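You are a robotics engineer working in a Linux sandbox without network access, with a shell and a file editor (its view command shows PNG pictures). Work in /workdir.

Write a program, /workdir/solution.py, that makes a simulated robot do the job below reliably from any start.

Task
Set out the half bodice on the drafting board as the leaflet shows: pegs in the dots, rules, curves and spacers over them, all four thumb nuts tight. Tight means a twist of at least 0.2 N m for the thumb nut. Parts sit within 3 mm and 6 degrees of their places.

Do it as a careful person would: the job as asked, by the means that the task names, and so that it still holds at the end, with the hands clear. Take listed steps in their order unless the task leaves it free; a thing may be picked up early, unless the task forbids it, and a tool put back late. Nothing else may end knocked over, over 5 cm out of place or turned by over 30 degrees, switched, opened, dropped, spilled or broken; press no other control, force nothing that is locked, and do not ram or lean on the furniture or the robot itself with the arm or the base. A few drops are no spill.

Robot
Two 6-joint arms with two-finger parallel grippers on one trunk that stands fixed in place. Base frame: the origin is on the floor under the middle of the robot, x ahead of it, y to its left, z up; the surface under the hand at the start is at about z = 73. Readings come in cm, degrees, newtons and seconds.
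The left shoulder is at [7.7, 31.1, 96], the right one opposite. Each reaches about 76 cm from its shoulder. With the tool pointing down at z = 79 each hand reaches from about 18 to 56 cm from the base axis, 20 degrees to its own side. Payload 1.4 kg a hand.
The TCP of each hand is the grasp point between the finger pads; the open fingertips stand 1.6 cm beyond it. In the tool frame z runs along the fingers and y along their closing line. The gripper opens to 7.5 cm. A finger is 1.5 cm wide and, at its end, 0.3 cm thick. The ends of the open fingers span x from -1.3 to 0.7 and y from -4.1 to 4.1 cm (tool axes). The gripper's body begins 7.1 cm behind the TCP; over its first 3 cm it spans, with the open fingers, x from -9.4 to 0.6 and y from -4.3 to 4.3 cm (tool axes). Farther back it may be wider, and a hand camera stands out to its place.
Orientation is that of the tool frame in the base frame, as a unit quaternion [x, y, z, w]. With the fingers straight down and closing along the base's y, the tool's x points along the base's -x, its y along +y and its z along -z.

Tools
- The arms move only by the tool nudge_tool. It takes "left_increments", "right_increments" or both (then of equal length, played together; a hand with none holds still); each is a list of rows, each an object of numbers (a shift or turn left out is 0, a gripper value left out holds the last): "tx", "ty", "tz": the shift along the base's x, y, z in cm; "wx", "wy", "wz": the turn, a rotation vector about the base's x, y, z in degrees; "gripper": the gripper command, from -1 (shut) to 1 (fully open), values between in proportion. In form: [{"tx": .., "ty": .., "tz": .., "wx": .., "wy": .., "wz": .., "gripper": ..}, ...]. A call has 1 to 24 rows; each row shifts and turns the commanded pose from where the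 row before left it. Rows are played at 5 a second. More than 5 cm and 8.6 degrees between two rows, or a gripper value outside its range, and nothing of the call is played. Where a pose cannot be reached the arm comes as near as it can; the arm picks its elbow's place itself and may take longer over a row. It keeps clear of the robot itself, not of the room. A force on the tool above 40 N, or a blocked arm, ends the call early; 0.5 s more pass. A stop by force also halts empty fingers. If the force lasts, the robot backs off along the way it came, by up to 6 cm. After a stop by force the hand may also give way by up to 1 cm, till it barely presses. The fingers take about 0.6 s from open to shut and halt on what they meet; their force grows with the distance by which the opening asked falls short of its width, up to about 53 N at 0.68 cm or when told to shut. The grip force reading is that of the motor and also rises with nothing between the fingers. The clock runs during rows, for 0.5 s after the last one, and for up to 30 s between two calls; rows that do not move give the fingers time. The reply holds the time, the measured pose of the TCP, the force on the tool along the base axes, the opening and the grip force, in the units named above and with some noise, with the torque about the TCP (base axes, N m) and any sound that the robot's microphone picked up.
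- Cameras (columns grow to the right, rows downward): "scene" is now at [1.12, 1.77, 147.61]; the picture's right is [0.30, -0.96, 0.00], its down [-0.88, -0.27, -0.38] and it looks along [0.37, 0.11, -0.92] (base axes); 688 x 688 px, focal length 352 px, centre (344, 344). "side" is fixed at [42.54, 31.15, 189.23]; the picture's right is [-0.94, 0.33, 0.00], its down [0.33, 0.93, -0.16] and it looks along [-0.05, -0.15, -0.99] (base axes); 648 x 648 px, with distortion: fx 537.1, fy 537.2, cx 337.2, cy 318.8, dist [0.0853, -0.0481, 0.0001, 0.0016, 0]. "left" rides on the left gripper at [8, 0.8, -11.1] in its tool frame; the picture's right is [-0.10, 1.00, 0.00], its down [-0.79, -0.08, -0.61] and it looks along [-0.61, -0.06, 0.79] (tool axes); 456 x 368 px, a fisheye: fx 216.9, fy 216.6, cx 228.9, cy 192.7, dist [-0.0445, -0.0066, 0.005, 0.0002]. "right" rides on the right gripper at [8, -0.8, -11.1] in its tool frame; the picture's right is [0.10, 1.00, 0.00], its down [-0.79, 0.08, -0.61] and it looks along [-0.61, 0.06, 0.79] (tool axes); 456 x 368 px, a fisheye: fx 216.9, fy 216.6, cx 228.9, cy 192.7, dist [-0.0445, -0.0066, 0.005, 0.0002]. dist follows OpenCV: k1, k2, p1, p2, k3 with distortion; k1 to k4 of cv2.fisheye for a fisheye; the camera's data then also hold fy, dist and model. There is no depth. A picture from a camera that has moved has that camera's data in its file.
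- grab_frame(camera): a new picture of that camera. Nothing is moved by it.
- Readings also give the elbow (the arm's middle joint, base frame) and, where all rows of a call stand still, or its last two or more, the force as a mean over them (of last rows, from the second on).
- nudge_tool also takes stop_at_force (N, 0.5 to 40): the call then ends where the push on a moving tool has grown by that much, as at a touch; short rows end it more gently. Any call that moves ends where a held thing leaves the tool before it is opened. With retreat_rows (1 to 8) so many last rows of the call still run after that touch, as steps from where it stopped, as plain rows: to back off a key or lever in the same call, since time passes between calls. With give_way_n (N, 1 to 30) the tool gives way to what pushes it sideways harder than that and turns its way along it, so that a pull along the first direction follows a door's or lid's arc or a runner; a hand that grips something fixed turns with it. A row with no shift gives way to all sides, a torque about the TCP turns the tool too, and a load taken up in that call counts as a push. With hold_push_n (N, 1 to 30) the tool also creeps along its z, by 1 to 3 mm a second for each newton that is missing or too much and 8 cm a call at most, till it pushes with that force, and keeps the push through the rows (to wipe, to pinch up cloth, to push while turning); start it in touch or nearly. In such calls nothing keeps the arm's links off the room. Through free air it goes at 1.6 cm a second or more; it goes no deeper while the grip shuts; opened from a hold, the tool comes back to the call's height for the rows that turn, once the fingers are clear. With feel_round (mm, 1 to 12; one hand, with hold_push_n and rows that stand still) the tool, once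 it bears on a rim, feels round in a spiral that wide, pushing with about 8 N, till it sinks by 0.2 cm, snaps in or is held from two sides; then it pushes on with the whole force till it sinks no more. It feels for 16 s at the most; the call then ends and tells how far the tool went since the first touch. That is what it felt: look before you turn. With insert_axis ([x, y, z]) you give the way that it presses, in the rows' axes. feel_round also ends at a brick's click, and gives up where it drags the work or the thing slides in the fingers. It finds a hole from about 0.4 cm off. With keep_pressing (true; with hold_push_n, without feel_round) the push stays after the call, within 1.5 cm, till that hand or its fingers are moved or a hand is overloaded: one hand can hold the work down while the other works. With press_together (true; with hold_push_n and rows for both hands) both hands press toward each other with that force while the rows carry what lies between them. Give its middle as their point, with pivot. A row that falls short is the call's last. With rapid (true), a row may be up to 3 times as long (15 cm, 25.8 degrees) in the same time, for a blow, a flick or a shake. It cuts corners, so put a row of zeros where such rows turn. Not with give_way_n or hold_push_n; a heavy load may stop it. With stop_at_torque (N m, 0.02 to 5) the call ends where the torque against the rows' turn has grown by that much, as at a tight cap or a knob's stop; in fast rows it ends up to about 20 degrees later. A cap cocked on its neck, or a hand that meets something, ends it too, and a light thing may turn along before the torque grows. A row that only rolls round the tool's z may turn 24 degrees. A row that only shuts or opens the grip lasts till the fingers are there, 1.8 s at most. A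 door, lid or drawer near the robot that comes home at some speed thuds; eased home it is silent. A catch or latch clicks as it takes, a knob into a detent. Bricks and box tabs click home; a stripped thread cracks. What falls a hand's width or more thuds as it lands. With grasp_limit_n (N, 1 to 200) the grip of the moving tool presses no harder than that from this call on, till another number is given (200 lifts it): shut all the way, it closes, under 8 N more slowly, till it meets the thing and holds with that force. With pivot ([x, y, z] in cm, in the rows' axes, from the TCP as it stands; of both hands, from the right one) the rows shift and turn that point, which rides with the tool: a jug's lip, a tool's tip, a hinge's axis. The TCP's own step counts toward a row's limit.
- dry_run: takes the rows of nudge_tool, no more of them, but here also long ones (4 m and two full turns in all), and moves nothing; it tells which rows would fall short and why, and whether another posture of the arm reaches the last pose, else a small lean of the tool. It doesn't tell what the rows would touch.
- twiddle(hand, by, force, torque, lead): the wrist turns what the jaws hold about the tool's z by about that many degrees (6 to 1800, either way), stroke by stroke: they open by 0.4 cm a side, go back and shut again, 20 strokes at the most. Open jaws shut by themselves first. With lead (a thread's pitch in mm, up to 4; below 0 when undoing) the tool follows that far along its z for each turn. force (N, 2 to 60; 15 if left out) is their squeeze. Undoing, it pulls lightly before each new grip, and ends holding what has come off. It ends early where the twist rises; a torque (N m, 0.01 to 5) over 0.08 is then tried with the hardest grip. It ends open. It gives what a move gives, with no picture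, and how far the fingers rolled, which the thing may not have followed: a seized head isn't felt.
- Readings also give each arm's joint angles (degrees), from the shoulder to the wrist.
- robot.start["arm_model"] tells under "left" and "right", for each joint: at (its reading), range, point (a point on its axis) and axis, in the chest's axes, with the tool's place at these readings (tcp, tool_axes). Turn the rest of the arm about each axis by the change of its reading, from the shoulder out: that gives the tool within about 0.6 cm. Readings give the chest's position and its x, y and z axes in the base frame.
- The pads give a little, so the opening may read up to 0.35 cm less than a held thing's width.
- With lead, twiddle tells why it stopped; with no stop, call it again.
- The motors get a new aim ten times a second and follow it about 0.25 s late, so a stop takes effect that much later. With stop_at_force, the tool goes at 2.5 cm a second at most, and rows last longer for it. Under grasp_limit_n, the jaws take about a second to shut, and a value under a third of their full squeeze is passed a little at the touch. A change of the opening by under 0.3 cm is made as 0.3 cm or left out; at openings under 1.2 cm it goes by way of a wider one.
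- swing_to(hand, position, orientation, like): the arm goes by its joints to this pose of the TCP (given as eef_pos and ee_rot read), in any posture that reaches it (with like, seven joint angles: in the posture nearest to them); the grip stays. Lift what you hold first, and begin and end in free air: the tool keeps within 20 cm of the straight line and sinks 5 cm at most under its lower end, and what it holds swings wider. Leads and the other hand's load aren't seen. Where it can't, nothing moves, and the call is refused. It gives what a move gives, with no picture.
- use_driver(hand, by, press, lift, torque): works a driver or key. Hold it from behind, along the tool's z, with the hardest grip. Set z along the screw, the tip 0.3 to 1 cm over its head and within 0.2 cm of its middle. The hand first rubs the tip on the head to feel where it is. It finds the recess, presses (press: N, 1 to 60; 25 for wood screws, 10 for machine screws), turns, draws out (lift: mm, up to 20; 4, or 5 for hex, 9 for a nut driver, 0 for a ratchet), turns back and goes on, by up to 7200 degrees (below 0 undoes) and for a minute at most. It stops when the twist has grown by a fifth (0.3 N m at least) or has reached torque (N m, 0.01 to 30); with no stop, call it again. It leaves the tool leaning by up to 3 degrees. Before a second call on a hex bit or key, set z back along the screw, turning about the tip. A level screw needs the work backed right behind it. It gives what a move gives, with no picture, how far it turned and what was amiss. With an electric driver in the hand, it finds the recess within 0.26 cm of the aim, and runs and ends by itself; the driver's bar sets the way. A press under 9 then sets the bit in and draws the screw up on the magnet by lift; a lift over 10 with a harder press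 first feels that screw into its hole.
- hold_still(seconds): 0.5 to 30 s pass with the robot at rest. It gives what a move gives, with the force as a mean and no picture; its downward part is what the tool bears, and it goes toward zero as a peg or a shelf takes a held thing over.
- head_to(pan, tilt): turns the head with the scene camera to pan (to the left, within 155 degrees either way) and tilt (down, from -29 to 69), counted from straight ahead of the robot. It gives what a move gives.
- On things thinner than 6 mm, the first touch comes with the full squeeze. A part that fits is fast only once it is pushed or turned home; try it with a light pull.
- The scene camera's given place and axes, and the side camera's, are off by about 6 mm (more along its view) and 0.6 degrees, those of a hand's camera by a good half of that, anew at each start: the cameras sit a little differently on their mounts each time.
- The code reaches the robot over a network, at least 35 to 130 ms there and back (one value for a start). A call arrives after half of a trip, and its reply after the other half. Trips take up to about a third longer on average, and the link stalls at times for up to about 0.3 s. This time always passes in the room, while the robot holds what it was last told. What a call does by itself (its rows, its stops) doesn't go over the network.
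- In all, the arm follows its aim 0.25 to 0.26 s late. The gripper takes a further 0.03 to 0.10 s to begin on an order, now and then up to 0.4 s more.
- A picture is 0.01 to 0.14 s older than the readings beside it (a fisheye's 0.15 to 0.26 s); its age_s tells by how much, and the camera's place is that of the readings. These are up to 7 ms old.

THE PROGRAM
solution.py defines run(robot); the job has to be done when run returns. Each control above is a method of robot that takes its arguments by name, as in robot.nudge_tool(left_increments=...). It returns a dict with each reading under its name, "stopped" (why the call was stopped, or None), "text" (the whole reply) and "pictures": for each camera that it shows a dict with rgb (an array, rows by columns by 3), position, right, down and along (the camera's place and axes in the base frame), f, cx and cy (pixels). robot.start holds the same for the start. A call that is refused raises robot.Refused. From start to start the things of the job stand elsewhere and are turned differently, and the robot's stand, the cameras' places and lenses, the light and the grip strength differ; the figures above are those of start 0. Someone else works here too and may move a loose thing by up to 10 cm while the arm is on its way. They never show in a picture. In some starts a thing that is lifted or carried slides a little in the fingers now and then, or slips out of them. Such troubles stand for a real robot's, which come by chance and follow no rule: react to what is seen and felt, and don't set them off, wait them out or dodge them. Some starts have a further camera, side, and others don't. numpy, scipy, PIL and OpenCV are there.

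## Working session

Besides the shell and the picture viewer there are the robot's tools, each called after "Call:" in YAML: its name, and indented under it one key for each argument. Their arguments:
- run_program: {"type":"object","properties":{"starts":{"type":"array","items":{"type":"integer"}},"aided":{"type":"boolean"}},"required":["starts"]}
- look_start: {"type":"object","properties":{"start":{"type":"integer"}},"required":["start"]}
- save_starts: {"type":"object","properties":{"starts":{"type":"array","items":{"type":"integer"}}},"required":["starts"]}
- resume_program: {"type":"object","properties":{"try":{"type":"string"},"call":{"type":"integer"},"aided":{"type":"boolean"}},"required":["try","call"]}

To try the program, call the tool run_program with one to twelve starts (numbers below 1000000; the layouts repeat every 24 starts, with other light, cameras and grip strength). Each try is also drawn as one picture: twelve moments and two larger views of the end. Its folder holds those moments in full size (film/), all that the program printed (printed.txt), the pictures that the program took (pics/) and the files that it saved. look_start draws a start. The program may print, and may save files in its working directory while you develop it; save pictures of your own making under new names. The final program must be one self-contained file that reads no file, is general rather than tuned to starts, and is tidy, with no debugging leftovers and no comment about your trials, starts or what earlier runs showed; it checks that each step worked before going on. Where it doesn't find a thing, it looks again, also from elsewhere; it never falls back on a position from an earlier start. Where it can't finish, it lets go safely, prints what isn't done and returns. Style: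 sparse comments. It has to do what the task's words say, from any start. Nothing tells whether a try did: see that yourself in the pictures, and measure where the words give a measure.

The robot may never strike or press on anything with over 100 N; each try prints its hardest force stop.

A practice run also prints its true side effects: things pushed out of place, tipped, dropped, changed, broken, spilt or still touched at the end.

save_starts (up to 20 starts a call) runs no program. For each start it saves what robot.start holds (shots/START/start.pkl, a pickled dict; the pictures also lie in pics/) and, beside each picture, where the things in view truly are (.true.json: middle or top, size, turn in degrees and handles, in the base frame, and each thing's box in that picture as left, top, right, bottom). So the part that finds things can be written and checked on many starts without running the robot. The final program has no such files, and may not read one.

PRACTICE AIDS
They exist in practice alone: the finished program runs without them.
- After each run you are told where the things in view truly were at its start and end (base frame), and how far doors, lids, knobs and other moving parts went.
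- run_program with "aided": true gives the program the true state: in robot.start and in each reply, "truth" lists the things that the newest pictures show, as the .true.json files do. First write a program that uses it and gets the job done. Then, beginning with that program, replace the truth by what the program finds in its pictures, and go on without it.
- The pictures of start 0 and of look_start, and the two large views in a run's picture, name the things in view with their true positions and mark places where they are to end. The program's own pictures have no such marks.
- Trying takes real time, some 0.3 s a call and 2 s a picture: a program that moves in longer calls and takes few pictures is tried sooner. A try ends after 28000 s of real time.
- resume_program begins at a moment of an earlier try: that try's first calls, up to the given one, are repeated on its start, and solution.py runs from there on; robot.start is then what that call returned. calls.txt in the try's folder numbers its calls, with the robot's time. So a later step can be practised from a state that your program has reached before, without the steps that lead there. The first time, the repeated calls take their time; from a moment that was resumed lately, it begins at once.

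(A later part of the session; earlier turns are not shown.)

```bash
cd /workdir; cat src/f_table.py
```

```text
# ---------------------------------------------------------------- what stands where

WORK_AREA = ((14, 82), (-55, 84))
LEAFLET = box(6.0, 22.0) + (5.2, 0, 0)
LEAFLET_TOP = TABLE + 36
CARRY = TOP + 6.0


class Thing:
    def __init__(self, name, shape, pose=None):
        self.name, self.shape, self.pose = name, shape, pose
        self.lifted, self.traced, self.place = False, False, None
        self.turned, self.spared, self.tight = 0.0, 0, False


class Relief:
    """Heights of everything on the table, also widened by some margins."""
    STEP, CORNER, MARGINS = 0.2, np.array([-30.0, -90.0]), (0.2, 0.4, 0.6, 1.2)

    def __init__(self, solids):
        z = np.full((650, 1000), TABLE, np.float32)
        for outline, top in sorted(solids, key=lambda solid: solid[1]):
            cells = np.rint(((outline[:, :2] - self.CORNER) / self.STEP - 0.5)[:, ::-1] * 16).astype(np.int32)
            cv2.fillPoly(z, [cells], float(top), shift=4)
        sizes = [2 * round(m / self.STEP) - 1 for m in self.MARGINS]
        self.maps = [cv2.dilate(z, cv2.getStructuringElement(cv2.MORPH_ELLIPSE, (s, s))) for s in sizes]
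        self.maps.append(cv2.morphologyEx(z, cv2.MORPH_OPEN, np.ones((7, 7))))

    def height(self, X, level=-1):
        """The heights under points; with no level given, pins are left out."""
        cell = ((X[..., :2] - self.CORNER) / self.STEP).astype(int)
        return self.maps[level][cell[..., 0].clip(0, 649), cell[..., 1].clip(0, 999)]

    def shown(self, picture, X):
        """Which points the picture shows with nothing in front of them."""
        line = X[..., None, :] + unit(picture.place[:3, 3] - X)[..., None, :] * np.arange(0.6, 3.1, 0.8)[:, None]
        return picture.shows(X) & (self.height(line) < line[..., 2]).all(-1)

    def depth(self, X, level):
        """How deep the deepest of each set of points lies in something."""
        return (self.height(X, level) - X[..., 2]).max(-1)

    def screens(self, T):
        """Whether something stands between the pads at T and the hand camera a little higher up."""
        t = np.linspace(0.1, 0.8, 8)[:, None]
        return self.depth(apply(T, PAD + t * (LENS - PAD)) + 2 * t * UP, -1) > 0

    def crowding(self, T, opening):
        """What it costs to have the hand and its camera at each of the poses T; infinite where they would touch."""
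        tips, roots = apply(T, finger_points(opening, FINGER[:5])), apply(T, finger_points(opening, FINGER[5:]))
        body = apply(T, BODY)
        hit = (self.depth(tips, 0) > 0.25) | (self.depth(roots, 2) > -0.2) | (self.depth(body, 2) > 0.1)
        tight = 4.0 * (self.depth(tips, 1) > 0.25) + 1.5 * (self.depth(tips, 2) > 0.25)
        tight += 2.0 * (self.depth(roots, 3) > -0.5) + 2.0 * (self.depth(body, 3) > -1.5)
        tight += 4.0 * self.screens(T) + 15.0 * behind_plate(apply(T, [LENS]), apply(T, PAD) + ring(0, 1.5, 12)[0]).mean(-1)
        room = off_plate(np.concatenate([roots, body], -2))
        return np.where(hit | (room < 0.3), np.inf, tight + 4 * np.maximum(1.8 - room, 0) ** 2)


def hide_thing(picture, shape, T, margin=0.3):
    X = apply(T, shape.core)
    sizes = 1.2 * picture.f[0] * (shape.width / 2 + margin) / norm(X - picture.place[:3, 3], axis=1)
    for uv, size in zip(np.rint(picture.pixel(X)).astype(int), sizes):
        cv2.circle(picture.open, uv.tolist(), int(size) + 2, 0, -1)


def hide_prism(picture, outline, low, high):
    X = resample(outline, 2.0)[0] * (1, 1, 0)
    picture.hide_hull(np.vstack([X + low * UP, X + high * UP]), 1)


def band(X, D, inside, outside):
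    """Points just inside an outline, which count for it, and just outside, which count against it."""
    out = np.cross(D, UP)
    return np.vstack([X - inside * out, X + outside * out]), np.repeat([1, -1], len(X)) / len(X)


def find_slabs(picture, shape, area, z, yaws=None):
    """Scores and poses of where such a rule or curve may lie at height z, the best first."""
    X, weights = band(shape.outline, shape.ways, 0.45, 0.7)
    layers = [(np.minimum(picture.patches(shape.hue, picture.span(5, z)) / 0.6, 1) - 0.5, X, weights)]
    if yaws is None:
        yaws = rad(np.arange(0, 180 if shape.reversible or shape.lopsided else 360, 3))
    return [(score, levelled(T, z)) for score, T in picture.search(layers, z + 0.7 * THICK, area, yaws) if score > 0.3]


def rim_matcher(pictures, shape):
    """A function that scores a nut or spacer near a pose by its rims alone: its top may gleam like the table."""
    levels = [np.log(p.rgb.max(2) + 20) / 0.3 if shape is SPACER else p.colour(GOLD) / -15 for p in pictures]

    def match(known, radius, step=0.08):
        steps = np.arange(-radius, radius, step)
        offsets, rims = vec(steps[:, None], steps, 0), []

        def rises(X, D):
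            n = picture.edge_axes(known, X, D)[2]
            uv = picture.pixel(apply(known, X) + offsets[:, :, None])
            rise = picture.sample(level, uv + 1.3 * n) - picture.sample(level, uv - 1.3 * n)
            return np.clip(rise, -1, 1) * picture.sample(picture.open, uv)

        for picture, level in zip(pictures, levels):
            eye = picture.eye(known)
            rims.append(rises(*shape.silhouette(eye)))
            if shape is SPACER:
                rims.append(np.abs(rises(*shape.hole_rims(eye))))
                if len(shape.wall_top(eye)[0]):
                    rims.append(-rises(*shape.wall_top(eye)))
        score = np.concatenate(rims, 2).mean(2).astype(np.float32)
        return [(score[p], shift(offsets[p]) @ known) for p in summits(score, 21, 0.25)]

    return match


def disc_spots(picture, shape, area, z):
    """Where something like a nut or spacer stands out from the ground on nearly all sides."""
    step, radius = 0.15, shape.width / 2
    xs, ys = (np.arange(lo - 3, hi + 3, step) for lo, hi in area)
    uv = picture.pixel(vec(xs[:, None], ys, z + 0.6 * shape.height))
    if shape is SPACER:
        image = -np.log(picture.rgb.max(2) + 10) - 0.5 * np.ptp(picture.rgb, axis=2) / (picture.grey + 15)
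    else:
        image = picture.patches(GOLD, picture.span(5, z))
    view, seen = cv2.GaussianBlur(picture.sample(image, uv), (0, 0), 1.3), picture.sample(picture.open, uv) > 0
    steps = []
    for way in ring(0, 1, 16)[0][:, :2]:
        inner, outer = (-np.rint(way * r / step).astype(int) for r in (0.62 * radius, radius + 0.75))
        steps.append((np.roll(view, inner, (0, 1)) - np.roll(view, outer, (0, 1))) * np.roll(seen, inner, (0, 1)))
    score = cv2.GaussianBlur(np.sort(np.minimum(steps, 0.7), 0)[2:8].mean(0), (0, 0), 1)[20:-20, 20:-20]
    return [shift((xs[i + 20], ys[j + 20], z)) for i, j in summits(score, 21, 0.1, 50)]


def find_discs(picture, shape, area, z):
    match = rim_matcher([picture], shape)
    return best_first(found for T in disc_spots(picture, shape, area, z) for found in match(T, 0.5)[:1])


def best_first(scored):
    return sorted(scored, key=lambda item: -item[0])


def square(T, reach):
    return [(c - reach, c + reach) for c in T[:2, 3]]


def find_leaflet(picture, board):
    y = np.arange(-25, 25.1, 0.5)
    weights = np.where(np.abs(y) < 21.3, 1.0, -1.0) / len(y)
    layers = [(picture.contrast(), np.vstack([vec(0.5, y, 0), vec(-0.7, y, 0)]), np.r_[weights, -weights])]
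    return picture.search(layers, TABLE, ((board[0, 3] + 19, 78), (-20, 50)), rad(np.arange(-24, 25, 1.5)))[0][1]


def find_rack(picture):
    X, weights = band(*resample(RACK, 0.4), 0.6, 1.3)
    layers = [(np.minimum(picture.colour(WOOD, True) / 0.13, 1) - 0.5, X, weights)]
    score, T = picture.search(layers, RACK_TOP - 0.6, WORK_AREA, rad(np.arange(0, 180, 2)))[0]
    return levelled(T, TABLE) if score > 0.35 else None


def polar(arm, T):
    """A tool pose as reach, heading, height, yaw from that heading, tilt and roll."""
    x, y, z = T[:3, 3] - arm.foot * (1, 1, 0)
    heading = np.arctan2(y, x)
    yaw, pitch, roll = Rotation.from_matrix(T[:3, :3] @ about(1, np.pi)).as_euler("ZYX")
    return np.array([np.hypot(x, y), heading, z, wrap(yaw - heading), -pitch, roll])


def from_polar(arm, c):
    r, heading, z, yaw, tilt, roll = np.moveaxis(np.asarray(c, float), -1, 0)
    R = about(2, heading + yaw) @ about(1, -tilt) @ about(0, roll) @ about(1, np.pi)
    return pose(R, vec(r * np.cos(heading), r * np.sin(heading), z) + arm.foot * (1, 1, 0))


class Table:
    """The robot's knowledge of the table, and its ways of moving and looking over it."""

    def __init__(self, robot):
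        self.robot = robot
        self.arms = [Arm(robot, "left"), Arm(robot, "right")]
        self.board = self.leaflet = self.rack = None
        self.scene_error = np.eye(4)
        self.things = []

    def relief(self, *without):
        solids = []
        if self.board is not None:
            solids += [(apply(self.board, BOARD), TOP), (apply(self.leaflet, LEAFLET), LEAFLET_TOP)]
            solids += [(apply(self.board, PEG.outline + STUDS[s]), TOP + STUD_HEIGHT[s]) for s in STUDS]
        if self.rack is not None:
            solids.append((apply(self.rack, RACK), RACK_TOP))
        for thing in self.things:
            if thing not in without and thing.pose is not None:
                X = apply(thing.pose, thing.shape.hull)
                rim = cv2.convexHull(np.float32(X[:, :2]))[:, 0] if thing.shape.round else X[:len(thing.shape.outline)]
                solids.append((rim, X[:, 2].max()))
        return Relief(solids)

    def travel(self, arm, T, opening=None):
        """Swing round the arm's foot to T, drawing in or rising where something is in the way."""
        for other in self.arms:
            if other is not arm and not other.parked and not arm.parked is None:
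                self.park(other)
        arm.parked = False
        a, b = polar(arm, arm.tool), polar(arm, T)
        relief = self.relief(arm.load and arm.load[0])
        fingers = finger_points(max(arm.opening, opening or 0), FINGER[::2])
        carried = fingers[:1] if arm.load is None else apply(arm.load[1], arm.load[0].shape.hull[::5])
        t = np.linspace(0, 1, 41)[:, None]
        hump = np.minimum(1, 4 * np.minimum(t, 1 - t))
        options = []
        for inward, upward in ((0, 0), (0, 3), (4, 1), (-4, 1), (8, 2), (0, 8), (-8, 4), (14, 4), (8, 10), (20, 8)):
            s = t if inward == upward == 0 else np.clip(1.3 * t - 0.15, 0, 1)
            path = from_polar(arm, a + s * (b - a) + np.sin(hump * np.pi / 2) * (-inward, 0, upward, 0, 0, 0))
            hand, load = apply(path, np.vstack([fingers, BODY])), apply(path, carried)
            faults = np.maximum(-slack(arm.solve(path, 1)), 0) + np.maximum(relief.depth(hand, 3) + 1.0, 0)
            faults += np.maximum(relief.depth(load, 3) + 1.0, 0)
            faults += np.maximum(1.2 - np.minimum(off_plate(hand), off_plate(load, PLATE_Z[0] - 1.3)), 0)
            options.append((faults[2:-2].sum() + 0.01 * len(options), path))
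            if options[-1][0] < 0.2:
                break
        q = arm.solve(min(options, key=lambda option: option[0])[1])
        strides = np.abs(deg(np.diff(q, axis=0))) / (4.5, 4.5, 6, 6, 6, 7)
        s = np.r_[0, np.cumsum(strides.max(1) + 1e-6)]
        at = s[-1] * eased(int(1.4 * s[-1]) + 3)
        if not arm.follow(np.stack([np.interp(at, s, joint) for joint in q.T], 1), opening=opening):
            raise Trouble(f"the {arm.hand} arm was stopped on its way: {arm.reply['stopped']}")

    def park(self, arm):
        """Take an arm out of the head camera's way. A load stays over the table."""
        arm.parked = None
        aside = (29, arm.side * rad(85), 97) if arm.load is None else (32, rad(25) * (arm.side > 0), 90)
        self.travel(arm, from_polar(arm, (*aside, 0, 0, 0)))
        arm.parked = True

    def park_all(self):
        for arm in self.arms:
            if not arm.parked:
                self.park(arm)

    def scene(self):
        self.park_all()
        picture = Picture(self.robot.grab_frame(camera="scene")["pictures"]["scene"])
        picture.place = picture.place @ self.scene_error
        u, v = picture.pixel(grid(range(22, 58), range(-35, 65), [TABLE])).astype(int).clip(0, len(picture.grey) - 1).T
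        picture.balance(picture.rgb[v, u])
        hide_prism(picture, box(PLATE_X, PLATE_Y), *PLATE_Z)
        return picture

    def hide_known(self, picture, without=None, only_placed=False):
        for thing in self.things:
            if thing is not without and thing.pose is not None and (thing.place is not None or not only_placed):
                hide_thing(picture, thing.shape, thing.pose)

    def see_board(self, picture, wide=False):
        """The board's pose as this hand picture shows it; None if it is not made out."""
        camera = picture.place
        frame = shift(camera[:3, 3] + 14 * camera[:3, 2])
        doubt, reaches = np.r_[[rad(0.3)] * 3, 0.4, 0.4, 0.15], (7, 4, 2, 1.5)
        if wide:
            picture.aim_at_board(self.board)
            doubt, reaches = np.r_[[rad(4)] * 3, 2, 2, 2], (10, 8, 6, 4, 2, 1.5)
        T, share, count = picture.fit_board(self.board, frame, doubt, reaches)
        T, picture.place = camera @ inv(picture.place) @ T, camera
        picture.quality = share, count  #D
        enough = count > 90 and share > 0.6 if wide else count > 6 and share > 0.5
        return T if enough else None

    def board_in_view(self, arm, T):
        """How much of the board's drawing the hand camera sees from each of the tool poses T."""
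        X = apply(inv(T @ arm.mount) @ self.board, LINES[0][::4])
        uv = Picture(self.robot.start["pictures"][arm.hand]).project(X)
        return ((norm(uv - (228, 140), axis=-1) < 170) & (np.abs(uv[..., 1] - 110) < 100) & (norm(X, axis=-1) < 38)).mean(1)

    def viewpoints(self, arm, count):
        """Poses, as unlike as can be, from which the hand camera sees much of the board."""
        n, rng = 6000, np.random.default_rng(0)
        T = from_polar(arm, rng.uniform((22, -1.1, 84, -1.8, -0.25, 0), (60, 1.3, 91, 1.8, 0.65, 0), (n, 6)))
        q, seen, hand = arm.solve(T, 1), self.board_in_view(arm, T), apply(T, BODY)
        free = (slack(q) > 4) & (self.relief().depth(hand + (4, 0, 0), 3) < -6) & (hand[..., 0].min(1) > PLATE_X + 1)
        good = np.flatnonzero(free & (seen >= min(0.5, np.sort(seen[free])[-60])))
        chosen = [good[np.argmax(seen[good] + 0.02 * T[good, 2, 3] - 0.2 * np.abs(q[good, 5]))]]
        spread = q[good] * (1, 2, 1, 2, 2, 1)
        while len(chosen) < count:
            gaps = norm(spread[:, None] - q[chosen] * (1, 2, 1, 2, 2, 1), axis=2).min(1)
            chosen.append(good[gaps.argmax()])
        return T[chosen]

    def touching_poses(self, arm):
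        """Two poses with the fingertips on the bare board and much of its drawing in view."""
        x, y, yaw = grid(np.arange(-16, 20, 3), np.arange(-9, 13, 3), rad(np.arange(0, 360, 20))).T
        T = self.board @ flat(x, y, 0, yaw) @ hand_over(rad(10))
        costs = pose_costs(arm, self.relief(), T, 4.0) - 8 * self.board_in_view(arm, T)
        first = T[costs.argmin()]
        return first, T[(costs + 10 * (norm((T - first)[:, :3, 3], axis=1) < 5)).argmin()]

    def view_board(self, arm, touching=False):
        view = arm.look()
        seen = self.see_board(view, wide=True)
        if seen is None:
            return []
        view.board, view.touching = inv(view.place) @ seen, touching
        view.tips = [(side, view.fingertip(arm.tool, view.opening, side)) for side in (-1, 1) if not touching]
        return [view]

    def calibrate(self, arm, board_doubt):
        views, agree = [], 0
        for k, T in enumerate(self.viewpoints(arm, 18)):
            self.travel(arm, T, opening=(7.5, 2.5)[k % 2])
            arm.hold()
            views += self.view_board(arm)
            if views:
                board, agree = arm.calibrate(views, self.board, board_doubt)
            if agree >= 10:
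                break
        if agree < 6:
            raise Trouble(f"the {arm.hand} hand's camera does not make out the board")
        given, self.board = self.board, board
        for T in self.touching_poses(arm):
            self.travel(arm, lift(6) @ T, opening=2.5)
            arm.line(lift(0.4) @ T)
            touching = abs(arm.touch(TOP)) < 0.55
            views += self.view_board(arm, touching)
            note("touch", touching, lowest_corner(arm.tool, arm.opening) - TOP, lowest_corner(inv(arm.mount @ views[-1].board), arm.opening), views[-1].quality)  #D
            arm.line(lift(6) @ T, rest=0)
        self.board = arm.calibrate(views, given, board_doubt)[0]
        note("calibrated", [lowest_corner(inv(arm.mount @ v.board), v.opening).round(3) for v in views if v.touching], deg(arm.errors[:6]), arm.errors[17:])  #D

    def move_board(self, board):
        self.board = levelled(board, TOP)
        for thing in self.things:
            if thing.place is not None:
                thing.pose = self.board @ thing.place.pose

    def follow_board(self, picture):
        """Check in a head picture whether the board has been pushed. True if so."""
        everything = picture.open.copy()
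        self.hide_known(picture, only_placed=True)
        doubt = (1e-4, 1e-4, 0.03, 0.5, 0.5, 1e-3)
        fits = [picture.fit_board(self.board, self.board, doubt, (4, 3, 2, 1.5))]
        picture.open = everything
        if fits[0][1] < 0.6:
            guess = picture.find_board(yaw_of(self.board) + rad(np.arange(-40, 41, 2)))
            fits += [picture.fit_board(start, start, doubt, (4, 3, 2, 1.5)) for start in (guess, self.board)]
            fits = fits[1:2] if fits[1][2] > 1.3 * fits[2][2] + 10 else fits[:0]
        note("follow", [f[1:] for f in fits], [norm(apply(f[0], BOARD) - apply(self.board, BOARD), axis=1).max() for f in fits])  #D
        moved = bool(fits) and norm(apply(fits[0][0], BOARD) - apply(self.board, BOARD), axis=1).max() > 0.7
        if moved:
            self.move_board(fits[0][0])
        return moved

    def survey(self):
        """Find the board and the leaflet, calibrate both arms and the head camera on the board."""
        picture = self.scene()
        self.board = picture.find_board(rad(np.arange(0, 360, 2)))
        self.leaflet = find_leaflet(picture, self.board)
        doubt = (1e-4, 1e-4, 0.03, 0.5, 0.5, 1e-3)
        self.board = levelled(picture.fit_board(self.board, self.board, doubt, (4, 3, 2, 1.5))[0], TOP)
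        self.calibrate(self.arms[0], 1.0)
        self.calibrate(self.arms[1], 0.02)
        doubt = np.r_[[rad(0.6)] * 3, 0.6, 0.6, 0.9]
        seen = picture.fit_board(self.board, picture.place, doubt, (8, 6, 4, 2, 1.5))[0]
        self.scene_error = inv(picture.place) @ self.board @ inv(seen) @ picture.place
        picture.place = picture.place @ self.scene_error
        self.leaflet = find_leaflet(picture, self.board)
```

```bash
cd /workdir; cat src/d_pic.py; cat mk.sh final.sh dev.py devnote.py; ls *.py | tr '\n' ' '
```

```text
# ---------------------------------------------------------------- seeing

def summits(score, size, least, most=16):
    """Where the highest local peaks of a map lie, the best first."""
    peaks = np.argwhere((score == cv2.dilate(score, np.ones((size, size)))) & (score > least))
    return sorted(map(tuple, peaks), key=lambda p: -score[p])[:most]


class Picture:
    def __init__(self, data):
        self.rgb = data["rgb"].astype(np.float32)
        self.balance(self.rgb.reshape(-1, 3))
        self.f = np.array([data["f"], data.get("fy", data["f"])])
        self.c = np.array([data["cx"], data["cy"]])
        self.fisheye = np.array(data["dist"]) if data.get("model") == "fisheye" else None
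        axes = Rotation.from_matrix(np.c_[data["right"], data["down"], data["along"]]).as_matrix()
        self.place = pose(axes, data["position"])
        self.open = np.zeros(self.grey.shape, np.uint8)
        self.open[4:-4, 4:-4] = 1
        if self.fisheye is not None:
            v, u = np.indices(self.grey.shape)
            self.open[np.hypot(u - self.c[0], v - self.c[1]) > 1.02 * self.f[0]] = 0

    def balance(self, samples):
        """Take out the colour cast, given pixels that are mostly grey."""
        lit = samples[(samples.mean(1) > 30) & (samples.max(1) < 250)]
        if len(lit):
            self.rgb = self.rgb / np.median(lit / lit.mean(1, keepdims=True), 0)
        self.grey = self.rgb.mean(2)

    def bend(self, t):
        k, s = self.fisheye, t * t
        return 1 + s * (k[0] + s * (k[1] + s * (k[2] + s * k[3])))

    def project(self, X):
        if self.fisheye is None:
            return X[..., :2] / np.maximum(X[..., 2:], 1.0) * self.f + self.c
        r = np.hypot(X[..., 0], X[..., 1]) + 1e-9
        t = np.minimum(np.arctan2(r, X[..., 2]), 1.5)
        return X[..., :2] * (t * self.bend(t) / r)[..., None] * self.f + self.c

    def pixel(self, X):
        return self.project(apply(inv(self.place), X))

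    def eye(self, T):
        return apply(inv(T), self.place[:3, 3])

    @staticmethod
    def sample(image, uv):
        uv = np.atleast_2d(uv).astype(np.float32)
        return cv2.remap(image, uv.reshape(len(uv), -1, 2), None, cv2.INTER_LINEAR).reshape(uv.shape[:-1] + image.shape[2:])

    def span(self, length, z):
        """About how many pixels a length at height z covers."""
        return int(length * self.f[0] / (self.place[2, 3] - z)) | 1

    def shows(self, X):
        return (self.sample(self.open, self.pixel(X)) > 0) & ~behind_plate(self.place[:3, 3], X)

    def hide_hull(self, X, grow=3):
        hull = cv2.convexHull(np.rint(self.pixel(X)).astype(np.int32))
        cv2.fillConvexPoly(self.open, hull, 0)
        cv2.polylines(self.open, [hull], True, 0, 2 * grow)

    def colour(self, hue, pure=False):
        """How much of this hue each pixel holds; greys give 0. With pure, shading and neighbouring hues are left out."""
        a, b = self.rgb @ np.float32([0.707, -0.707, 0]), self.rgb @ np.float32([0.408, 0.408, -0.816])
        c, s = float(np.cos(rad(hue))), float(np.sin(rad(hue)))
        along, across = a * c + b * s, b * c - a * s
        if not pure:
            return np.maximum(along - 0.7 * np.abs(across), 0)
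        below, above = (float(np.tan(rad(gap))) for gap in HUE_GAPS[hue])
        return np.maximum(along - np.maximum(across / above, -across / below), 0) / (self.grey + 15)

    def patches(self, hue, size):
        """Near 1 where this hue is at its strongest within size pixels, 0 where it is missing."""
        amount = self.colour(hue, True)
        return amount / (cv2.dilate(cv2.blur(amount, (3, 3)), np.ones((size, size))) + 0.04)

    def dark_marks(self, size):
        closed = cv2.morphologyEx(self.grey, cv2.MORPH_CLOSE, np.ones((size, size)))
        return (closed - self.grey) / (closed + 20)

    def contrast(self):
        level = np.log(self.grey + 20)
        return np.clip(level - cv2.GaussianBlur(level, (0, 0), 3), -0.15, 0.15)

    def edge_field(self):
        """At each pixel the strength of an edge, as a vector at twice the angle of its normal."""
        level = np.log(self.rgb + 20)
        u, v = cv2.Scharr(level, -1, 1, 0) / 32, cv2.Scharr(level, -1, 0, 1) / 32
        field = np.dstack([(u * u - v * v).sum(2), (2 * u * v).sum(2)])
        steep = np.sqrt(norm(field, axis=2))
        return field * (self.open * steep / (steep + 0.03) / (cv2.dilate(steep, np.ones((3, 3))) + 1e-4) ** 2)[..., None]

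    def search(self, layers, z, area, yaws, step=0.3):
        """Slide weighted point patterns over the plane at height z. Gives the best score and pose at each place."""
        half = int(max(norm(X[:, :2], axis=1).max() for _, X, _ in layers) / step) + 2
        xs, ys = (np.arange(lo - half * step, hi + half * step, step) for lo, hi in area)
        uv = self.pixel(vec(xs[:, None], ys, z))
        seen = self.sample(self.open, uv)
        view = np.dstack([cv2.GaussianBlur(self.sample(image, uv) * seen, (0, 0), 0.7) for image, _, _ in layers])
        best = None
        for yaw in yaws:
            pattern = np.zeros((2 * half + 1, 2 * half + 1, len(layers)), np.float32)
            for k, (_, X, weights) in enumerate(layers):
                i, j = np.rint(X @ about(2, yaw)[:2].T / step + half).astype(int).T
                np.add.at(pattern, (i, j, k), weights)
            score = cv2.matchTemplate(view, pattern, cv2.TM_CCORR)
            if best is None:
                best, turn = score, np.full(score.shape, yaw)
            turn[score > best] = yaw
            best = np.maximum(best, score)
        return [(best[i, j], flat(xs[i + half], ys[j + half], z, turn[i, j])) for i, j in summits(best, 7, -np.inf)]

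    def edge_axes(self, T, X, D):
        """The pixels of an outline, and there the ways along it and outward."""
        uv = self.pixel(apply(T, X))
        t = unit(self.pixel(apply(T, X + 0.01 * D)) - uv)
        return uv, t, t[:, ::-1] * (-1, 1)

    def trace(self, image, T, X, D, reach, least, ridge=False, own=None):
        """Look across an outline for where image falls outward, for a dark line, or for any change in a colour image.

        With own, only places count where that falls outward too.
        """
        keep = self.shows(apply(T, X)) if len(X) else np.zeros(0, bool)
        X, D = X[keep], D[keep]
        if not len(X):
            return X, X[:, :2], X[:, :2], np.zeros(0, bool)
        uv, t, n = self.edge_axes(T, X, D)
        s = np.arange(-reach - 3, reach + 3.01, 0.25)
        m = len(s) - 24

        def across(values):
            profile = sum(self.sample(values, (uv + k * t)[:, None] + s[:, None] * n[:, None]) for k in (-1, 0, 1)) / 3
            return lambda k: profile[:, 12 + k:12 + k + m]

        at = across(image)
        if ridge:
            high, low = np.minimum(at(-10), at(10)), (at(-2) + at(0) + at(2)) / 3
            score = at(-8) + at(8) - at(-2) - at(2)
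        elif image.ndim == 3:
            high, low = norm(at(-6) - at(6), axis=2), 0
            score = norm(at(-3) + at(-1) - at(1) - at(3), axis=2)
        else:
            high, low = at(-6), at(6)
            score = at(-4) + at(-2) - at(2) - at(4)
        good = high - low > least[0] + least[1] * np.maximum(high, low)
        if own is not None:
            at = across(own)
            good &= at(-8) > 1.3 * at(8) + 0.03
        good[:, 1:-1] &= (score[:, 1:-1] >= score[:, :-2]) & (score[:, 1:-1] >= score[:, 2:])
        good[:, [0, -1]] = False
        i, j = np.arange(len(X)), np.argmax(good * score / (1 + (s[12:-12] / reach) ** 2), 1).clip(1, m - 2)
        a, b, c = score[i, j - 1], score[i, j], score[i, j + 1]
        off = s[12 + j] + 0.25 * np.clip((a - c) / (2 * (a - 2 * b + c) - 1e-6), -0.5, 0.5)
        return X, uv + off[:, None] * n, n, good[i, j]

    def peg_tip(self, T, ahead):
        """How far along ahead a peg's tip lies from where T has it: the gold is followed to its end."""
        X, D = PEG.tip(self.eye(T))
        uv, _, n = self.edge_axes(T, X, D)
        s = np.arange(-0.6 * norm(uv[4] - self.pixel(apply(T, PEG_LENGTH / 2 * UP))), 14, 0.2)
        at = uv + s[:, None, None] * n[4]
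        gold = self.sample(self.colour(GOLD, True), at[:, 2:7]).mean(1)
        last = s[np.cumsum(np.minimum(gold, 0.3) - np.clip(0.25 * gold[:15].mean(), 0.05, 0.14)).argmax()]
        step = norm(self.sample(self.rgb, at - 0.8 * n) - self.sample(self.rgb, at + 0.8 * n), axis=2)
        score = (step / (step + 40)).mean(1) * np.exp(-((s - last) / 3) ** 2)
        return s[score.argmax()] / ((self.pixel(apply(T, X[4]) + 0.1 * ahead) - uv[4]) @ n[4] * 10)

    def edge_misses(self, P, U, n, frame):
        """How far points lie from their traced edges, and how that changes with turns and shifts in frame."""
        uv = self.pixel(P)
        G = np.stack([np.sum((self.pixel(P + 1e-3 * e) - uv) * n, 1) * 1e3 for e in frame[:3, :3].T], 1)
        return np.sum((uv - U) * n, 1), np.c_[np.cross(apply(inv(frame), P), G), G]

    def fit_board(self, start, frame, doubt, reaches):
        white = self.rgb.min(2)

        def edges(_, T, reach):
            X, D = BOARD_RIM
            sheer = np.sum((self.eye(T) - X) * np.cross(D, UP), 1) < 0
            return [self.trace(white, T, *LINES, reach, (4, 0.1), ridge=True),
                    self.trace(white, T, DOT_RIMS[0], -DOT_RIMS[1], min(reach, 3), (8, 0.25)),
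                    self.trace(white, T, X[sheer], D[sheer], reach, (4, 0.1))]

        return fit([self], start, frame, doubt, edges, reaches)

    def find_board(self, yaws):
        X, D = BOARD_RIM
        out = 0.6 * np.cross(D, UP)
        marks = np.vstack([LINES[0], np.repeat(list(PINS.values()), 8, 0)])
        layers = [(self.dark_marks(7), marks, 3 / len(marks)),
                  (4 * self.contrast(), np.vstack([X - out, X + out]), np.repeat([1, -1], len(X)) / len(X))]
        return self.search(layers, TOP, ((18, 58), (-20, 50)), yaws)[0][1]

    def aim_at_board(self, board):
        """Turn the camera by a few degrees so that the board's lines fall on dark lines of the picture."""
        dark = (self.dark_marks(7) > 0.2) & (cv2.dilate(self.grey, np.ones((5, 5))) > 90) & (self.open > 0)
        nearness = np.exp(-cv2.distanceTransform((~dark).astype(np.uint8), cv2.DIST_L2, 3) ** 2 / 18)
        turns = rot(rad(grid(np.arange(-9, 9.1, 0.75), np.arange(-9, 9.1, 0.75), np.arange(-6, 7, 2))))
        P = apply(inv(self.place) @ board, LINES[0][::2])
        score = self.sample(nearness, self.project(P @ turns)).sum(1)
        self.place = self.place @ pose(turns[score.argmax()])

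    def fingertip(self, tool, opening, side):
        """The pixel of a finger's front corner, where it stands against something bright."""
        tip, root = self.pixel(apply(tool, [fingertip(opening, side), (0.2, side * (opening / 2 + 0.3), -1.3)]))
        way = unit(tip - root)
        along, across = np.arange(-22, 14, 0.25), np.arange(-14, 14, 0.25)
        uv = tip + along[:, None, None] * way + across[:, None] * way[::-1] * (-1, 1)
        patch = self.sample(self.grey, uv)
        dark, bright = np.percentile(patch[:24], 10), np.median(patch[-60:])
        labels = cv2.connectedComponents((patch < (dark + bright) / 2).astype(np.uint8))[1]
        finger = labels == np.bincount(labels[:8].ravel(), labels[:8].ravel() > 0).argmax()
        end = np.flatnonzero(finger.any(1))[-1]
        if bright < 1.8 * dark or not 30 < end < len(along) - 4 or finger[end - 6].sum() > 28:
            return None
        return uv[end, 0] + (np.nonzero(finger[end - 8:end + 1])[1].mean() * (uv[0, 1] - uv[0, 0]))


def fit(pictures, start, frame, doubt, edges, reaches):
    """Move a model from start till its edges lie on the pictures'.

    doubt: how far it may turn about and shift along the axes of frame. Gives the pose, the share of the
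    visible edge points that agree, and their number.
    """
    T, total, prior = start, np.zeros(6), 1 / np.square(doubt)
    for reach in reaches:
        traces = [joined(edges(picture, T, reach)) for picture in pictures]
        found = np.concatenate([trace[3] for trace in traces])
        if found.sum() < 6:
            return start, 0.0, 0
        for _ in range(3):
            r, J = joined([picture.edge_misses(apply(T, X), U, n, frame) for picture, (X, U, n, _) in zip(pictures, traces)])
            w = found / (1 + (r / (0.4 * reach)) ** 2) ** 2 / (0.45 * reach) ** 2
            H = J.T @ (J * w[:, None]) + np.diag(prior)
            total -= np.linalg.solve(H, J.T @ (w * r) + prior * total)
            T = frame @ pose(rot(total[:3]), total[3:]) @ inv(frame) @ start
    agree = found & (np.abs(r) < 0.8)
    return T, agree.mean(), int(agree.sum())


def fit_part(pictures, shape, start, frame, doubt, reaches, floor=0):
    hues = {picture: picture.colour(shape.hue, True) for picture in pictures if shape.hue}

    def edges(picture, T, reach):
        eye = picture.eye(T)
        X, D = shape.silhouette(eye)
        shown = apply(T, X)[:, 2] > floor
        X, D = X[shown], D[shown]
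        near = min(reach, 2 if shape is SPACER else 3)
        holes = [] if shape is PEG else [picture.trace(picture.rgb, T, *shape.hole_rims(eye), near, (12, 0))]
        if shape is SPACER:
            return [picture.trace(picture.grey, T, X, -D, min(reach, 2.5), (5, 0.1)),
                    picture.trace(picture.grey, T, *shape.wall_top(eye), min(reach, 2), (12, 0.25))] + holes
        if reach > 3:
            return [picture.trace(hues[picture], T, X, D, reach, (0.04, 0.25))]
        return [picture.trace(picture.rgb, T, X, D, reach, (10, 0), own=hues[picture])] + holes

    return fit(pictures, start, frame, doubt, edges, reaches)


def fingertip(opening, side):
    return vec(0.62, side * (opening / 2 + 0.1), 1.55)


#!/bin/sh
cat src/*.py "$@" > solution.py
#!/bin/sh
cat src/*.py | grep -v '#D$' > solution.py
python3 -c "import solution" && python3 -m pyflakes solution.py 2>/dev/null
wc solution.py
import pickle,json,glob,time,types,os,sys
exec(''.join(open(f).read() for f in sorted(glob.glob('/workdir/src/*.py'))))
np.set_printoptions(precision=2,suppress=True,linewidth=200)
def loadpic(f):
    d=json.load(open(f[:-4]+'.json'));d['rgb']=cv2.imread(f)[...,::-1];return d
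def truth(st):
    T={}
    for f in glob.glob(f'/workdir/shots/{st%24}/pics/*.true.json'):
        for t in json.load(open(f))['things']:T[t['name'],tuple(t['centre'])]=t
    return list(T.values())
def startof(st): return pickle.load(open(f'/workdir/shots/{st}/start.pkl','rb'))
def save(n,a): cv2.imwrite(n,np.clip(a,0,255).astype(np.uint8)[...,::-1])
def tile(ims,cols):
    H=max(a.shape[0] for a in ims);W=max(a.shape[1] for a in ims)
    ims=[cv2.copyMakeBorder(a,0,H-a.shape[0],0,W-a.shape[1],0) for a in ims]
    while len(ims)%cols: ims.append(np.zeros_like(ims[0]))
    return np.vstack([np.hstack(ims[i:i+cols]) for i in range(0,len(ims),cols)])
def canvas(p,k=2): return cv2.resize(p.rgb,None,fx=k,fy=k,interpolation=cv2.INTER_CUBIC)
def dots(im,uv,k=2,col=(255,0,0),r=1):
    for u in np.reshape(uv,(-1,2)): cv2.circle(im,tuple(int(round(x)) for x in (u+.5)*k-.5),r,col,-1)
def label(im,s): cv2.putText(im,s,(4,16),0,.55,(255,255,0),2);return im
def ortho(p,x0,x1,y0,y1,z,res,T=np.eye(4)):
    uv=p.pixel(apply(T,vec(np.arange(x1,x0,-res)[:,None],np.arange(y1,y0,-res),z))).astype(np.float32)
    return cv2.remap(p.rgb,uv,None,cv2.INTER_CUBIC)
def arms_of(run,c=None):
    C=pickle.load(open(f'/workdir/runs/{run}/cks.pkl','rb'));ck=C[c] if c else list(C.values())[-1];out={}
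    for a in ck['arms']:
        x=Arm.__new__(Arm);x.__dict__.update(a);out[x.hand]=x
    return out,ck
def handpic(f,arms):
    a=arms['left' if 'left' in f else 'right'];p=Picture(loadpic(f))
    q=unchain(inv(shift(a.foot))@p.place@inv(a.given_mount));p.tool=a.true(q);p.place=p.tool@a.mount;return p
def picfiles(run): return sorted(glob.glob(f'/workdir/runs/{run}/pics/*.png'),key=lambda f:int(os.path.basename(f).split('_')[0]))

import pickle,time,traceback,base64,zlib
np.set_printoptions(precision=2,suppress=True,linewidth=220)
W0=time.time();TRUTHS={};NOTES=[];GRABS=[];OUT=open('notes.txt','w');CLOCK={'calls':0,'pics':0,'t':0,'truth':{}}
def note(tag,*a):
    a=list(a)
    if a and isinstance(a[0],Picture):
        p,thing,T=a[:3];NOTES.append((tag,p.number,p.place,cv2.imencode('.png',p.open)[1],thing and thing.name,None if T is None else T.copy()))
        a=['#%d'%p.number,thing.name if thing else '']+a[3:]
    print('c%d t%d w%d'%(CLOCK['calls'],CLOCK['t'],time.time()-W0),tag,*[('%.2f'%x if isinstance(x,(float,np.floating)) else x) for x in a],file=OUT,flush=True)
def truth_note(name):
    note('TRUTH',name,[(t['centre'],t['yaw'],t['tilt']) for t in CLOCK.get('last',[]) if name in t['name']])
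class Spy:
    def __init__(s,r): s.r=r;s.start=r.start;s.Refused=r.Refused
    def __getattr__(s,n):
        f=getattr(s.r,n)
        def g(**k):
            r=f(**k);CLOCK['calls']+=1;CLOCK['t']=r.get('time_s',CLOCK['t'])
            if n=='grab_frame':
                CLOCK['pics']=CLOCK['calls'];GRABS.append(CLOCK['calls'])
                t=r.get('truth');CLOCK['last']=(t['things'] if isinstance(t,dict) else t) or [];TRUTHS[CLOCK['calls']]=CLOCK['last']

            if r.get('stopped'):note('STOP',r['stopped'])
            for line in r.get('text','').split('\n'):
                if 'sound' in line.lower() or 'heard' in line.lower(): note('SOUND',line)
            if n=='twiddle': note('TW',[l for l in r['text'].split('\n') if not l.startswith(('left_','right_','chest','head'))])
            return r
        return g
_init=Picture.__init__
def _new(s,d): _init(s,d);s.number=CLOCK.get('pics',0)
Picture.__init__=_new
SHAPES={**{n:s for n,(s,_) in PARTS.items()},'peg':PEG,'nut':NUT,'spacer':SPACER}
CKS={}
def checkpoint(job):
    import copy
    def arm(a):
        d={k:v for k,v in a.__dict__.items() if k not in('robot','reply','load','send')}
        d['load']=a.load and (job.things.index(a.load[0]),a.load[1]);return d
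    CKS[CLOCK['calls']]=copy.deepcopy(dict(arms=[arm(a) for a in job.arms],things=[{k:(v if k!='place' or v is None else STEPS.index(v)) for k,v in t.__dict__.items() if k!='shape'} for t in job.things],
        job={k:(v if k not in('letdowns','mishaps') else [([n for n in SHAPES if SHAPES[n] is a][0],b) for a,b in v]) for k,v in job.__dict__.items() if k not in('robot','arms','things')}))
    note('CHECKPOINT')
def restore(cls,robot,blob):
    calls,d=pickle.loads(zlib.decompress(base64.b64decode(blob)));CLOCK['calls']=calls
    job=cls.__new__(cls);job.__dict__.update(d['job']);job.letdowns=[(SHAPES[a],b) for a,b in job.letdowns];job.mishaps=[(SHAPES[a],b) for a,b in getattr(job,'mishaps',[])];job.robot=robot;job.things=[];job.arms=[]
    for t in d['things']:
        x=Thing(t['name'],SHAPES[t['name']]);x.__dict__.update(t);x.place=None if x.place is None else STEPS[x.place];job.things.append(x)
    for a in d['arms']:
        x=Arm.__new__(Arm);x.astray=False;x.__dict__.update(a);x.robot=robot;x.reply=robot.start
        x.load=a['load'] and (job.things[a['load'][0]],a['load'][1]);job.arms.append(x)
    return job
def keep(job):
    checkpoint(job);pickle.dump(CKS,open('cks.pkl','wb'));pickle.dump((GRABS,NOTES,TRUTHS),open('notes.pkl','wb'))
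an1.py an10.py an11.py an12.py an13.py an14.py an15.py an16.py an17.py an18.py an19.py an2.py an20.py an21.py an22.py an23.py an24.py an25.py an26.py an27.py an28.py an29.py an3.py an30.py an31.py an32.py an33.py an34.py an35.py an36.py an37.py an38.py an4.py an40.py an41.py an42.py an43.py an44.py an45.py an46.py an47.py an48.py an49.py an5.py an50.py an51.py an52.py an53.py an54.py an55.py an56.py an57.py an58.py an59.py an6.py an60.py an61.py an62.py an63.py an64.py an65.py an66.py an67.py an68.py an69.py an7.py an70.py an8.py an9.py blob.py cam.py ck.py dev.py devnote.py e1.py e2.py e3.py ed.py exp1.py exp10.py exp11.py exp12.py exp13.py exp14.py exp15.py exp16.py exp17.py exp18.py exp19.py exp2.py exp20.py exp21.py exp22.py exp23.py exp3.py exp4.py exp5.py exp6.py exp7.py exp8.py exp9.py kin.py main.py mont.py sm.py solution.py t1.py tab.py trk.py vm.py vn.py 
```

```bash
cd /workdir; grep -H "slipped" runs/*/printed.txt | sed 's/printed.txt:Trying again for [a-zA-Z ]*: the//; s/slipped out of the fingers.//; s/runs\///' | tr '\n' ';' ; echo; ls runs | wc -l; cat main.py ck.py vn.py; cat an70.py; nproc
```

```text
041_start5/ nut ;041_start7/ nut ;042_start4/ nut ;042_start6/ nut ;044_start102/ nut ;044_start102/ nut ;044_start98/ nut ;044_start98/ nut ;044_start99/ teal ;045_start110/ green ;045_start110/ nut ;045_start116/ nut ;045_start117/ nut ;046_start120/ pink ;046_start122/ orange ;046_start124/ yellow ;046_start128/ purple ;
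153
WALL=11000;TROUBLES=12
class Enough(Exception): pass
_ck=checkpoint;_note=note;NT=[0]
def note(tag,*a):
    _note(tag,*a);NT[0]+=tag=='TROUBLE'
def checkpoint(job):
    _ck(job)
    if not NT[1:] and (time.time()-W0>WALL or NT[0]>=TROUBLES): NT.append(1);raise Enough()
def run(robot):
    robot=Spy(robot)
    j=restore(Job,robot,BLOB) if 'BLOB' in globals() else Job(robot)
    try:
        if j.board is None: j.survey();checkpoint(j)
        if not any(t.lifted for t in j.things): j.take_stock()
        for place in STEPS[sum(t.place is not None and (t.shape is not NUT or t.tight) for t in j.things):]: j.set_out(place)
        j.withdraw();j.scene();note('DONE')
    except Exception: note('EXC',traceback.format_exc())
    import resource;note('cpu',time.process_time(),'MB',resource.getrusage(0).ru_maxrss/1024)
    NT.append(1);keep(j)
import sys,pickle,zlib,base64
run,c=sys.argv[1],int(sys.argv[2]);d=pickle.load(open(f'runs/{run}/cks.pkl','rb'))[c]
open('blob.py','w').write('BLOB=%r\n'%base64.b64encode(zlib.compress(pickle.dumps((c,d)))).decode())
# view notes: vn.py run [filter] -> v/a.png
from dev import *
SH={**{n:s for n,(s,_) in PARTS.items()},'peg':PEG,'nut':NUT,'spacer':SPACER}
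def pics(run):
    G=pickle.load(open(f"runs/{run}/notes.pkl","rb"))[0];F=sorted(glob.glob(f'runs/{run}/pics/*.png'),key=lambda f:int(os.path.basename(f).split('_')[0]))
    return dict(zip(G,F[-len(G):]))
def show(run,nums,k=2,crop=None,plain=False):
    N=pickle.load(open(f'runs/{run}/notes.pkl','rb'))[1];P=pics(run);ims=[]
    for n in nums:
        if nums and n not in nums: continue
        p=Picture(loadpic(P[n]));im=canvas(p,k);im*=230/np.percentile(im,98)
        for tag,m,place,op,name,T in N:
            if m!=n or T is None or plain: continue
            p.place=place
            if name is None: dots(im,p.pixel(apply(T,np.vstack([LINES[0],DOT_RIMS[0]]))),k,(0,255,0),1 if k>2 else 0)
            else: dots(im,p.pixel(apply(T,SH[name].silhouette(apply(inv(T),place[:3,3]))[0])),k,(255,0,0),1)
        if crop: im=im[crop[1]*k:crop[3]*k,crop[0]*k:crop[2]*k].copy()
        ims.append(label(im,str(n)))
    return ims
OFF=0
if __name__=='__main__':
    import argparse;a=argparse.ArgumentParser();a.add_argument('run');a.add_argument('nums',type=int,nargs='*');a.add_argument('-k',type=int,default=2);a.add_argument('-c',type=int,nargs=4);a.add_argument('-n',type=int,default=2);a.add_argument('-o',type=int,default=0);a.add_argument('-p',action='store_true');a=a.parse_args();OFF=a.o
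    save('v/a.png',tile(show(a.run,a.nums,a.k,a.c,a.p),a.n))
from dev import *
import sys
rows=[]
for run in sorted(glob.glob(f'runs/{sys.argv[1]}_*'),key=lambda r:int(r.split('start')[1])):
    C=[l.split() for l in open(run+'/calls.txt')];C=[(int(c[0]),float(c[1]),c[3]) for c in C]
    F=sorted(glob.glob(run+'/pics/*.png'),key=lambda f:int(os.path.basename(f).split('_')[0]))
    g=[k for k,c in enumerate(C) if c[2]=='grab_frame'];F=F[-len(g):]
    # pictures that follow a row of short single-step calls (tightening)
    ks=[]
    for i,k in enumerate(g):
        d=np.diff([c[1] for c in C[max(k-9,0):k]])
        if i and k-g[i-1]>9 and 'scene' not in F[i] and C[k][1]>900 and np.sum(d<1.45)>=4 and np.diff([c[1] for c in C[g[i-1]:k]]).max()>3 and np.sum(np.diff([c[1] for c in C[g[i-1]:k]])>2.8)>=3: ks.append(i)
    print(run,[os.path.basename(F[i]) for i in ks])
    ims=[]
    for i in ks[-4:]:
        im=cv2.imread(F[i])[...,::-1].astype(np.float32);im=cv2.resize(im[105:205,175:285],None,fx=2.4,fy=2.4,interpolation=cv2.INTER_CUBIC);im*=235/np.percentile(im,98)
        im=np.ascontiguousarray(im);cv2.putText(im,run.split('start')[1],(5,18),0,.6,(255,0,0),2);ims.append(im)
    rows+=ims+[np.zeros_like(ims[0])]*(4-len(ims))
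save('v/a.png',tile(rows,8))
2
```

```bash
cd /workdir; ls -la runs/046_start120/ | head; ls runs/044* -d; tail -5 runs/046_start120/calls.txt; cat exp23.py | head -60; ls shots | tr '\n' ' '
```

```text
total 1212
drwxr-xr-x   4 agent agent    4096 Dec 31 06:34 .
drwxr-xr-x 155 agent agent    4096 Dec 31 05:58 ..
-rw-r--r--   1 agent agent   42265 Jan  1  1970 calls.txt
drwxr-xr-x   2 agent agent    4096 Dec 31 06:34 film
-rw-r--r--   1 agent agent 1020071 Jan  1  1970 film.png
drwxr-xr-x   2 agent agent   36864 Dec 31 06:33 pics
-rw-r--r--   1 agent agent    1280 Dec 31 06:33 printed.txt
-rw-r--r--   1 agent agent  111386 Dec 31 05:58 solution.py
runs/044_start100
runs/044_start101
runs/044_start102
runs/044_start103
runs/044_start104
runs/044_start105
runs/044_start106
runs/044_start107
runs/044_start96
runs/044_start97
runs/044_start98
runs/044_start99
1756 3512.8 s nudge_tool
1757 3512.9 s grab_frame
1758 3514.3 s nudge_tool
1759 3519.7 s nudge_tool
1760 3522.8 s nudge_tool
# hunt, the farthest nut, the stud by the plate
class Skip(Exception): pass
_ck=checkpoint;_note=note;NT=[0,0,0]
def note(tag,*a):
    _note(tag,*a);NT[0]+=tag=='TROUBLE'
    if tag=='cw':
        NT[2]+=1
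        if NT[2]>=4: NT[2]=0;raise Skip()
def checkpoint(job):
    _ck(job)
    if not NT[1] and (time.time()-W0>WALL or NT[0]>=5): NT[1]=1;raise Skip()
_choose=Job.choose
def choose(self,place):
    if place.shape is not NUT: return _choose(self,place)
    things=[t for t in self.loose(NUT) if t.pose is not None];t=max(things,key=lambda t:100*t.lifted+t.pose[0,3]+50*t.traced)
    leg=plan(self.arms,self.relief(t),self.board,t,self.board@place.pose)
    return (leg,t) if leg else (None,None)
Job.choose=choose
def run(robot):
    robot=Spy(robot);j=Job(robot)
    try:
        j.survey();j.take_stock();checkpoint(j)
        try: j.set_out(STEPS[19])
        except (Skip,Trouble) as e: note('SKIP',e)
        NT[1]=1;j.mishaps=[];j.clear_hands()
        lost=[t for t in j.things if t.pose is None and t.place is None]
        if not lost:
            lost=[np.random.default_rng(int(abs(robot.start['left_eef_pos'][0])*100)).choice([t for t in j.things if t.shape is not PEG and t.place is None])]
        for t in lost[:1]:
            note('DROP',t.name,t.pose is not None and t.pose[:3,3]);t.pose=None;j.hunt(t.shape);note('SET',t.pose is not None)
    except Exception: note('EXC',traceback.format_exc())
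    note('cpu',time.process_time());NT[1]=1;keep(j)
WALL=1000
0 1 10 11 12 13 14 15 16 17 18 19 2 20 21 22 23 3 4 5 6 7 8 9 
```

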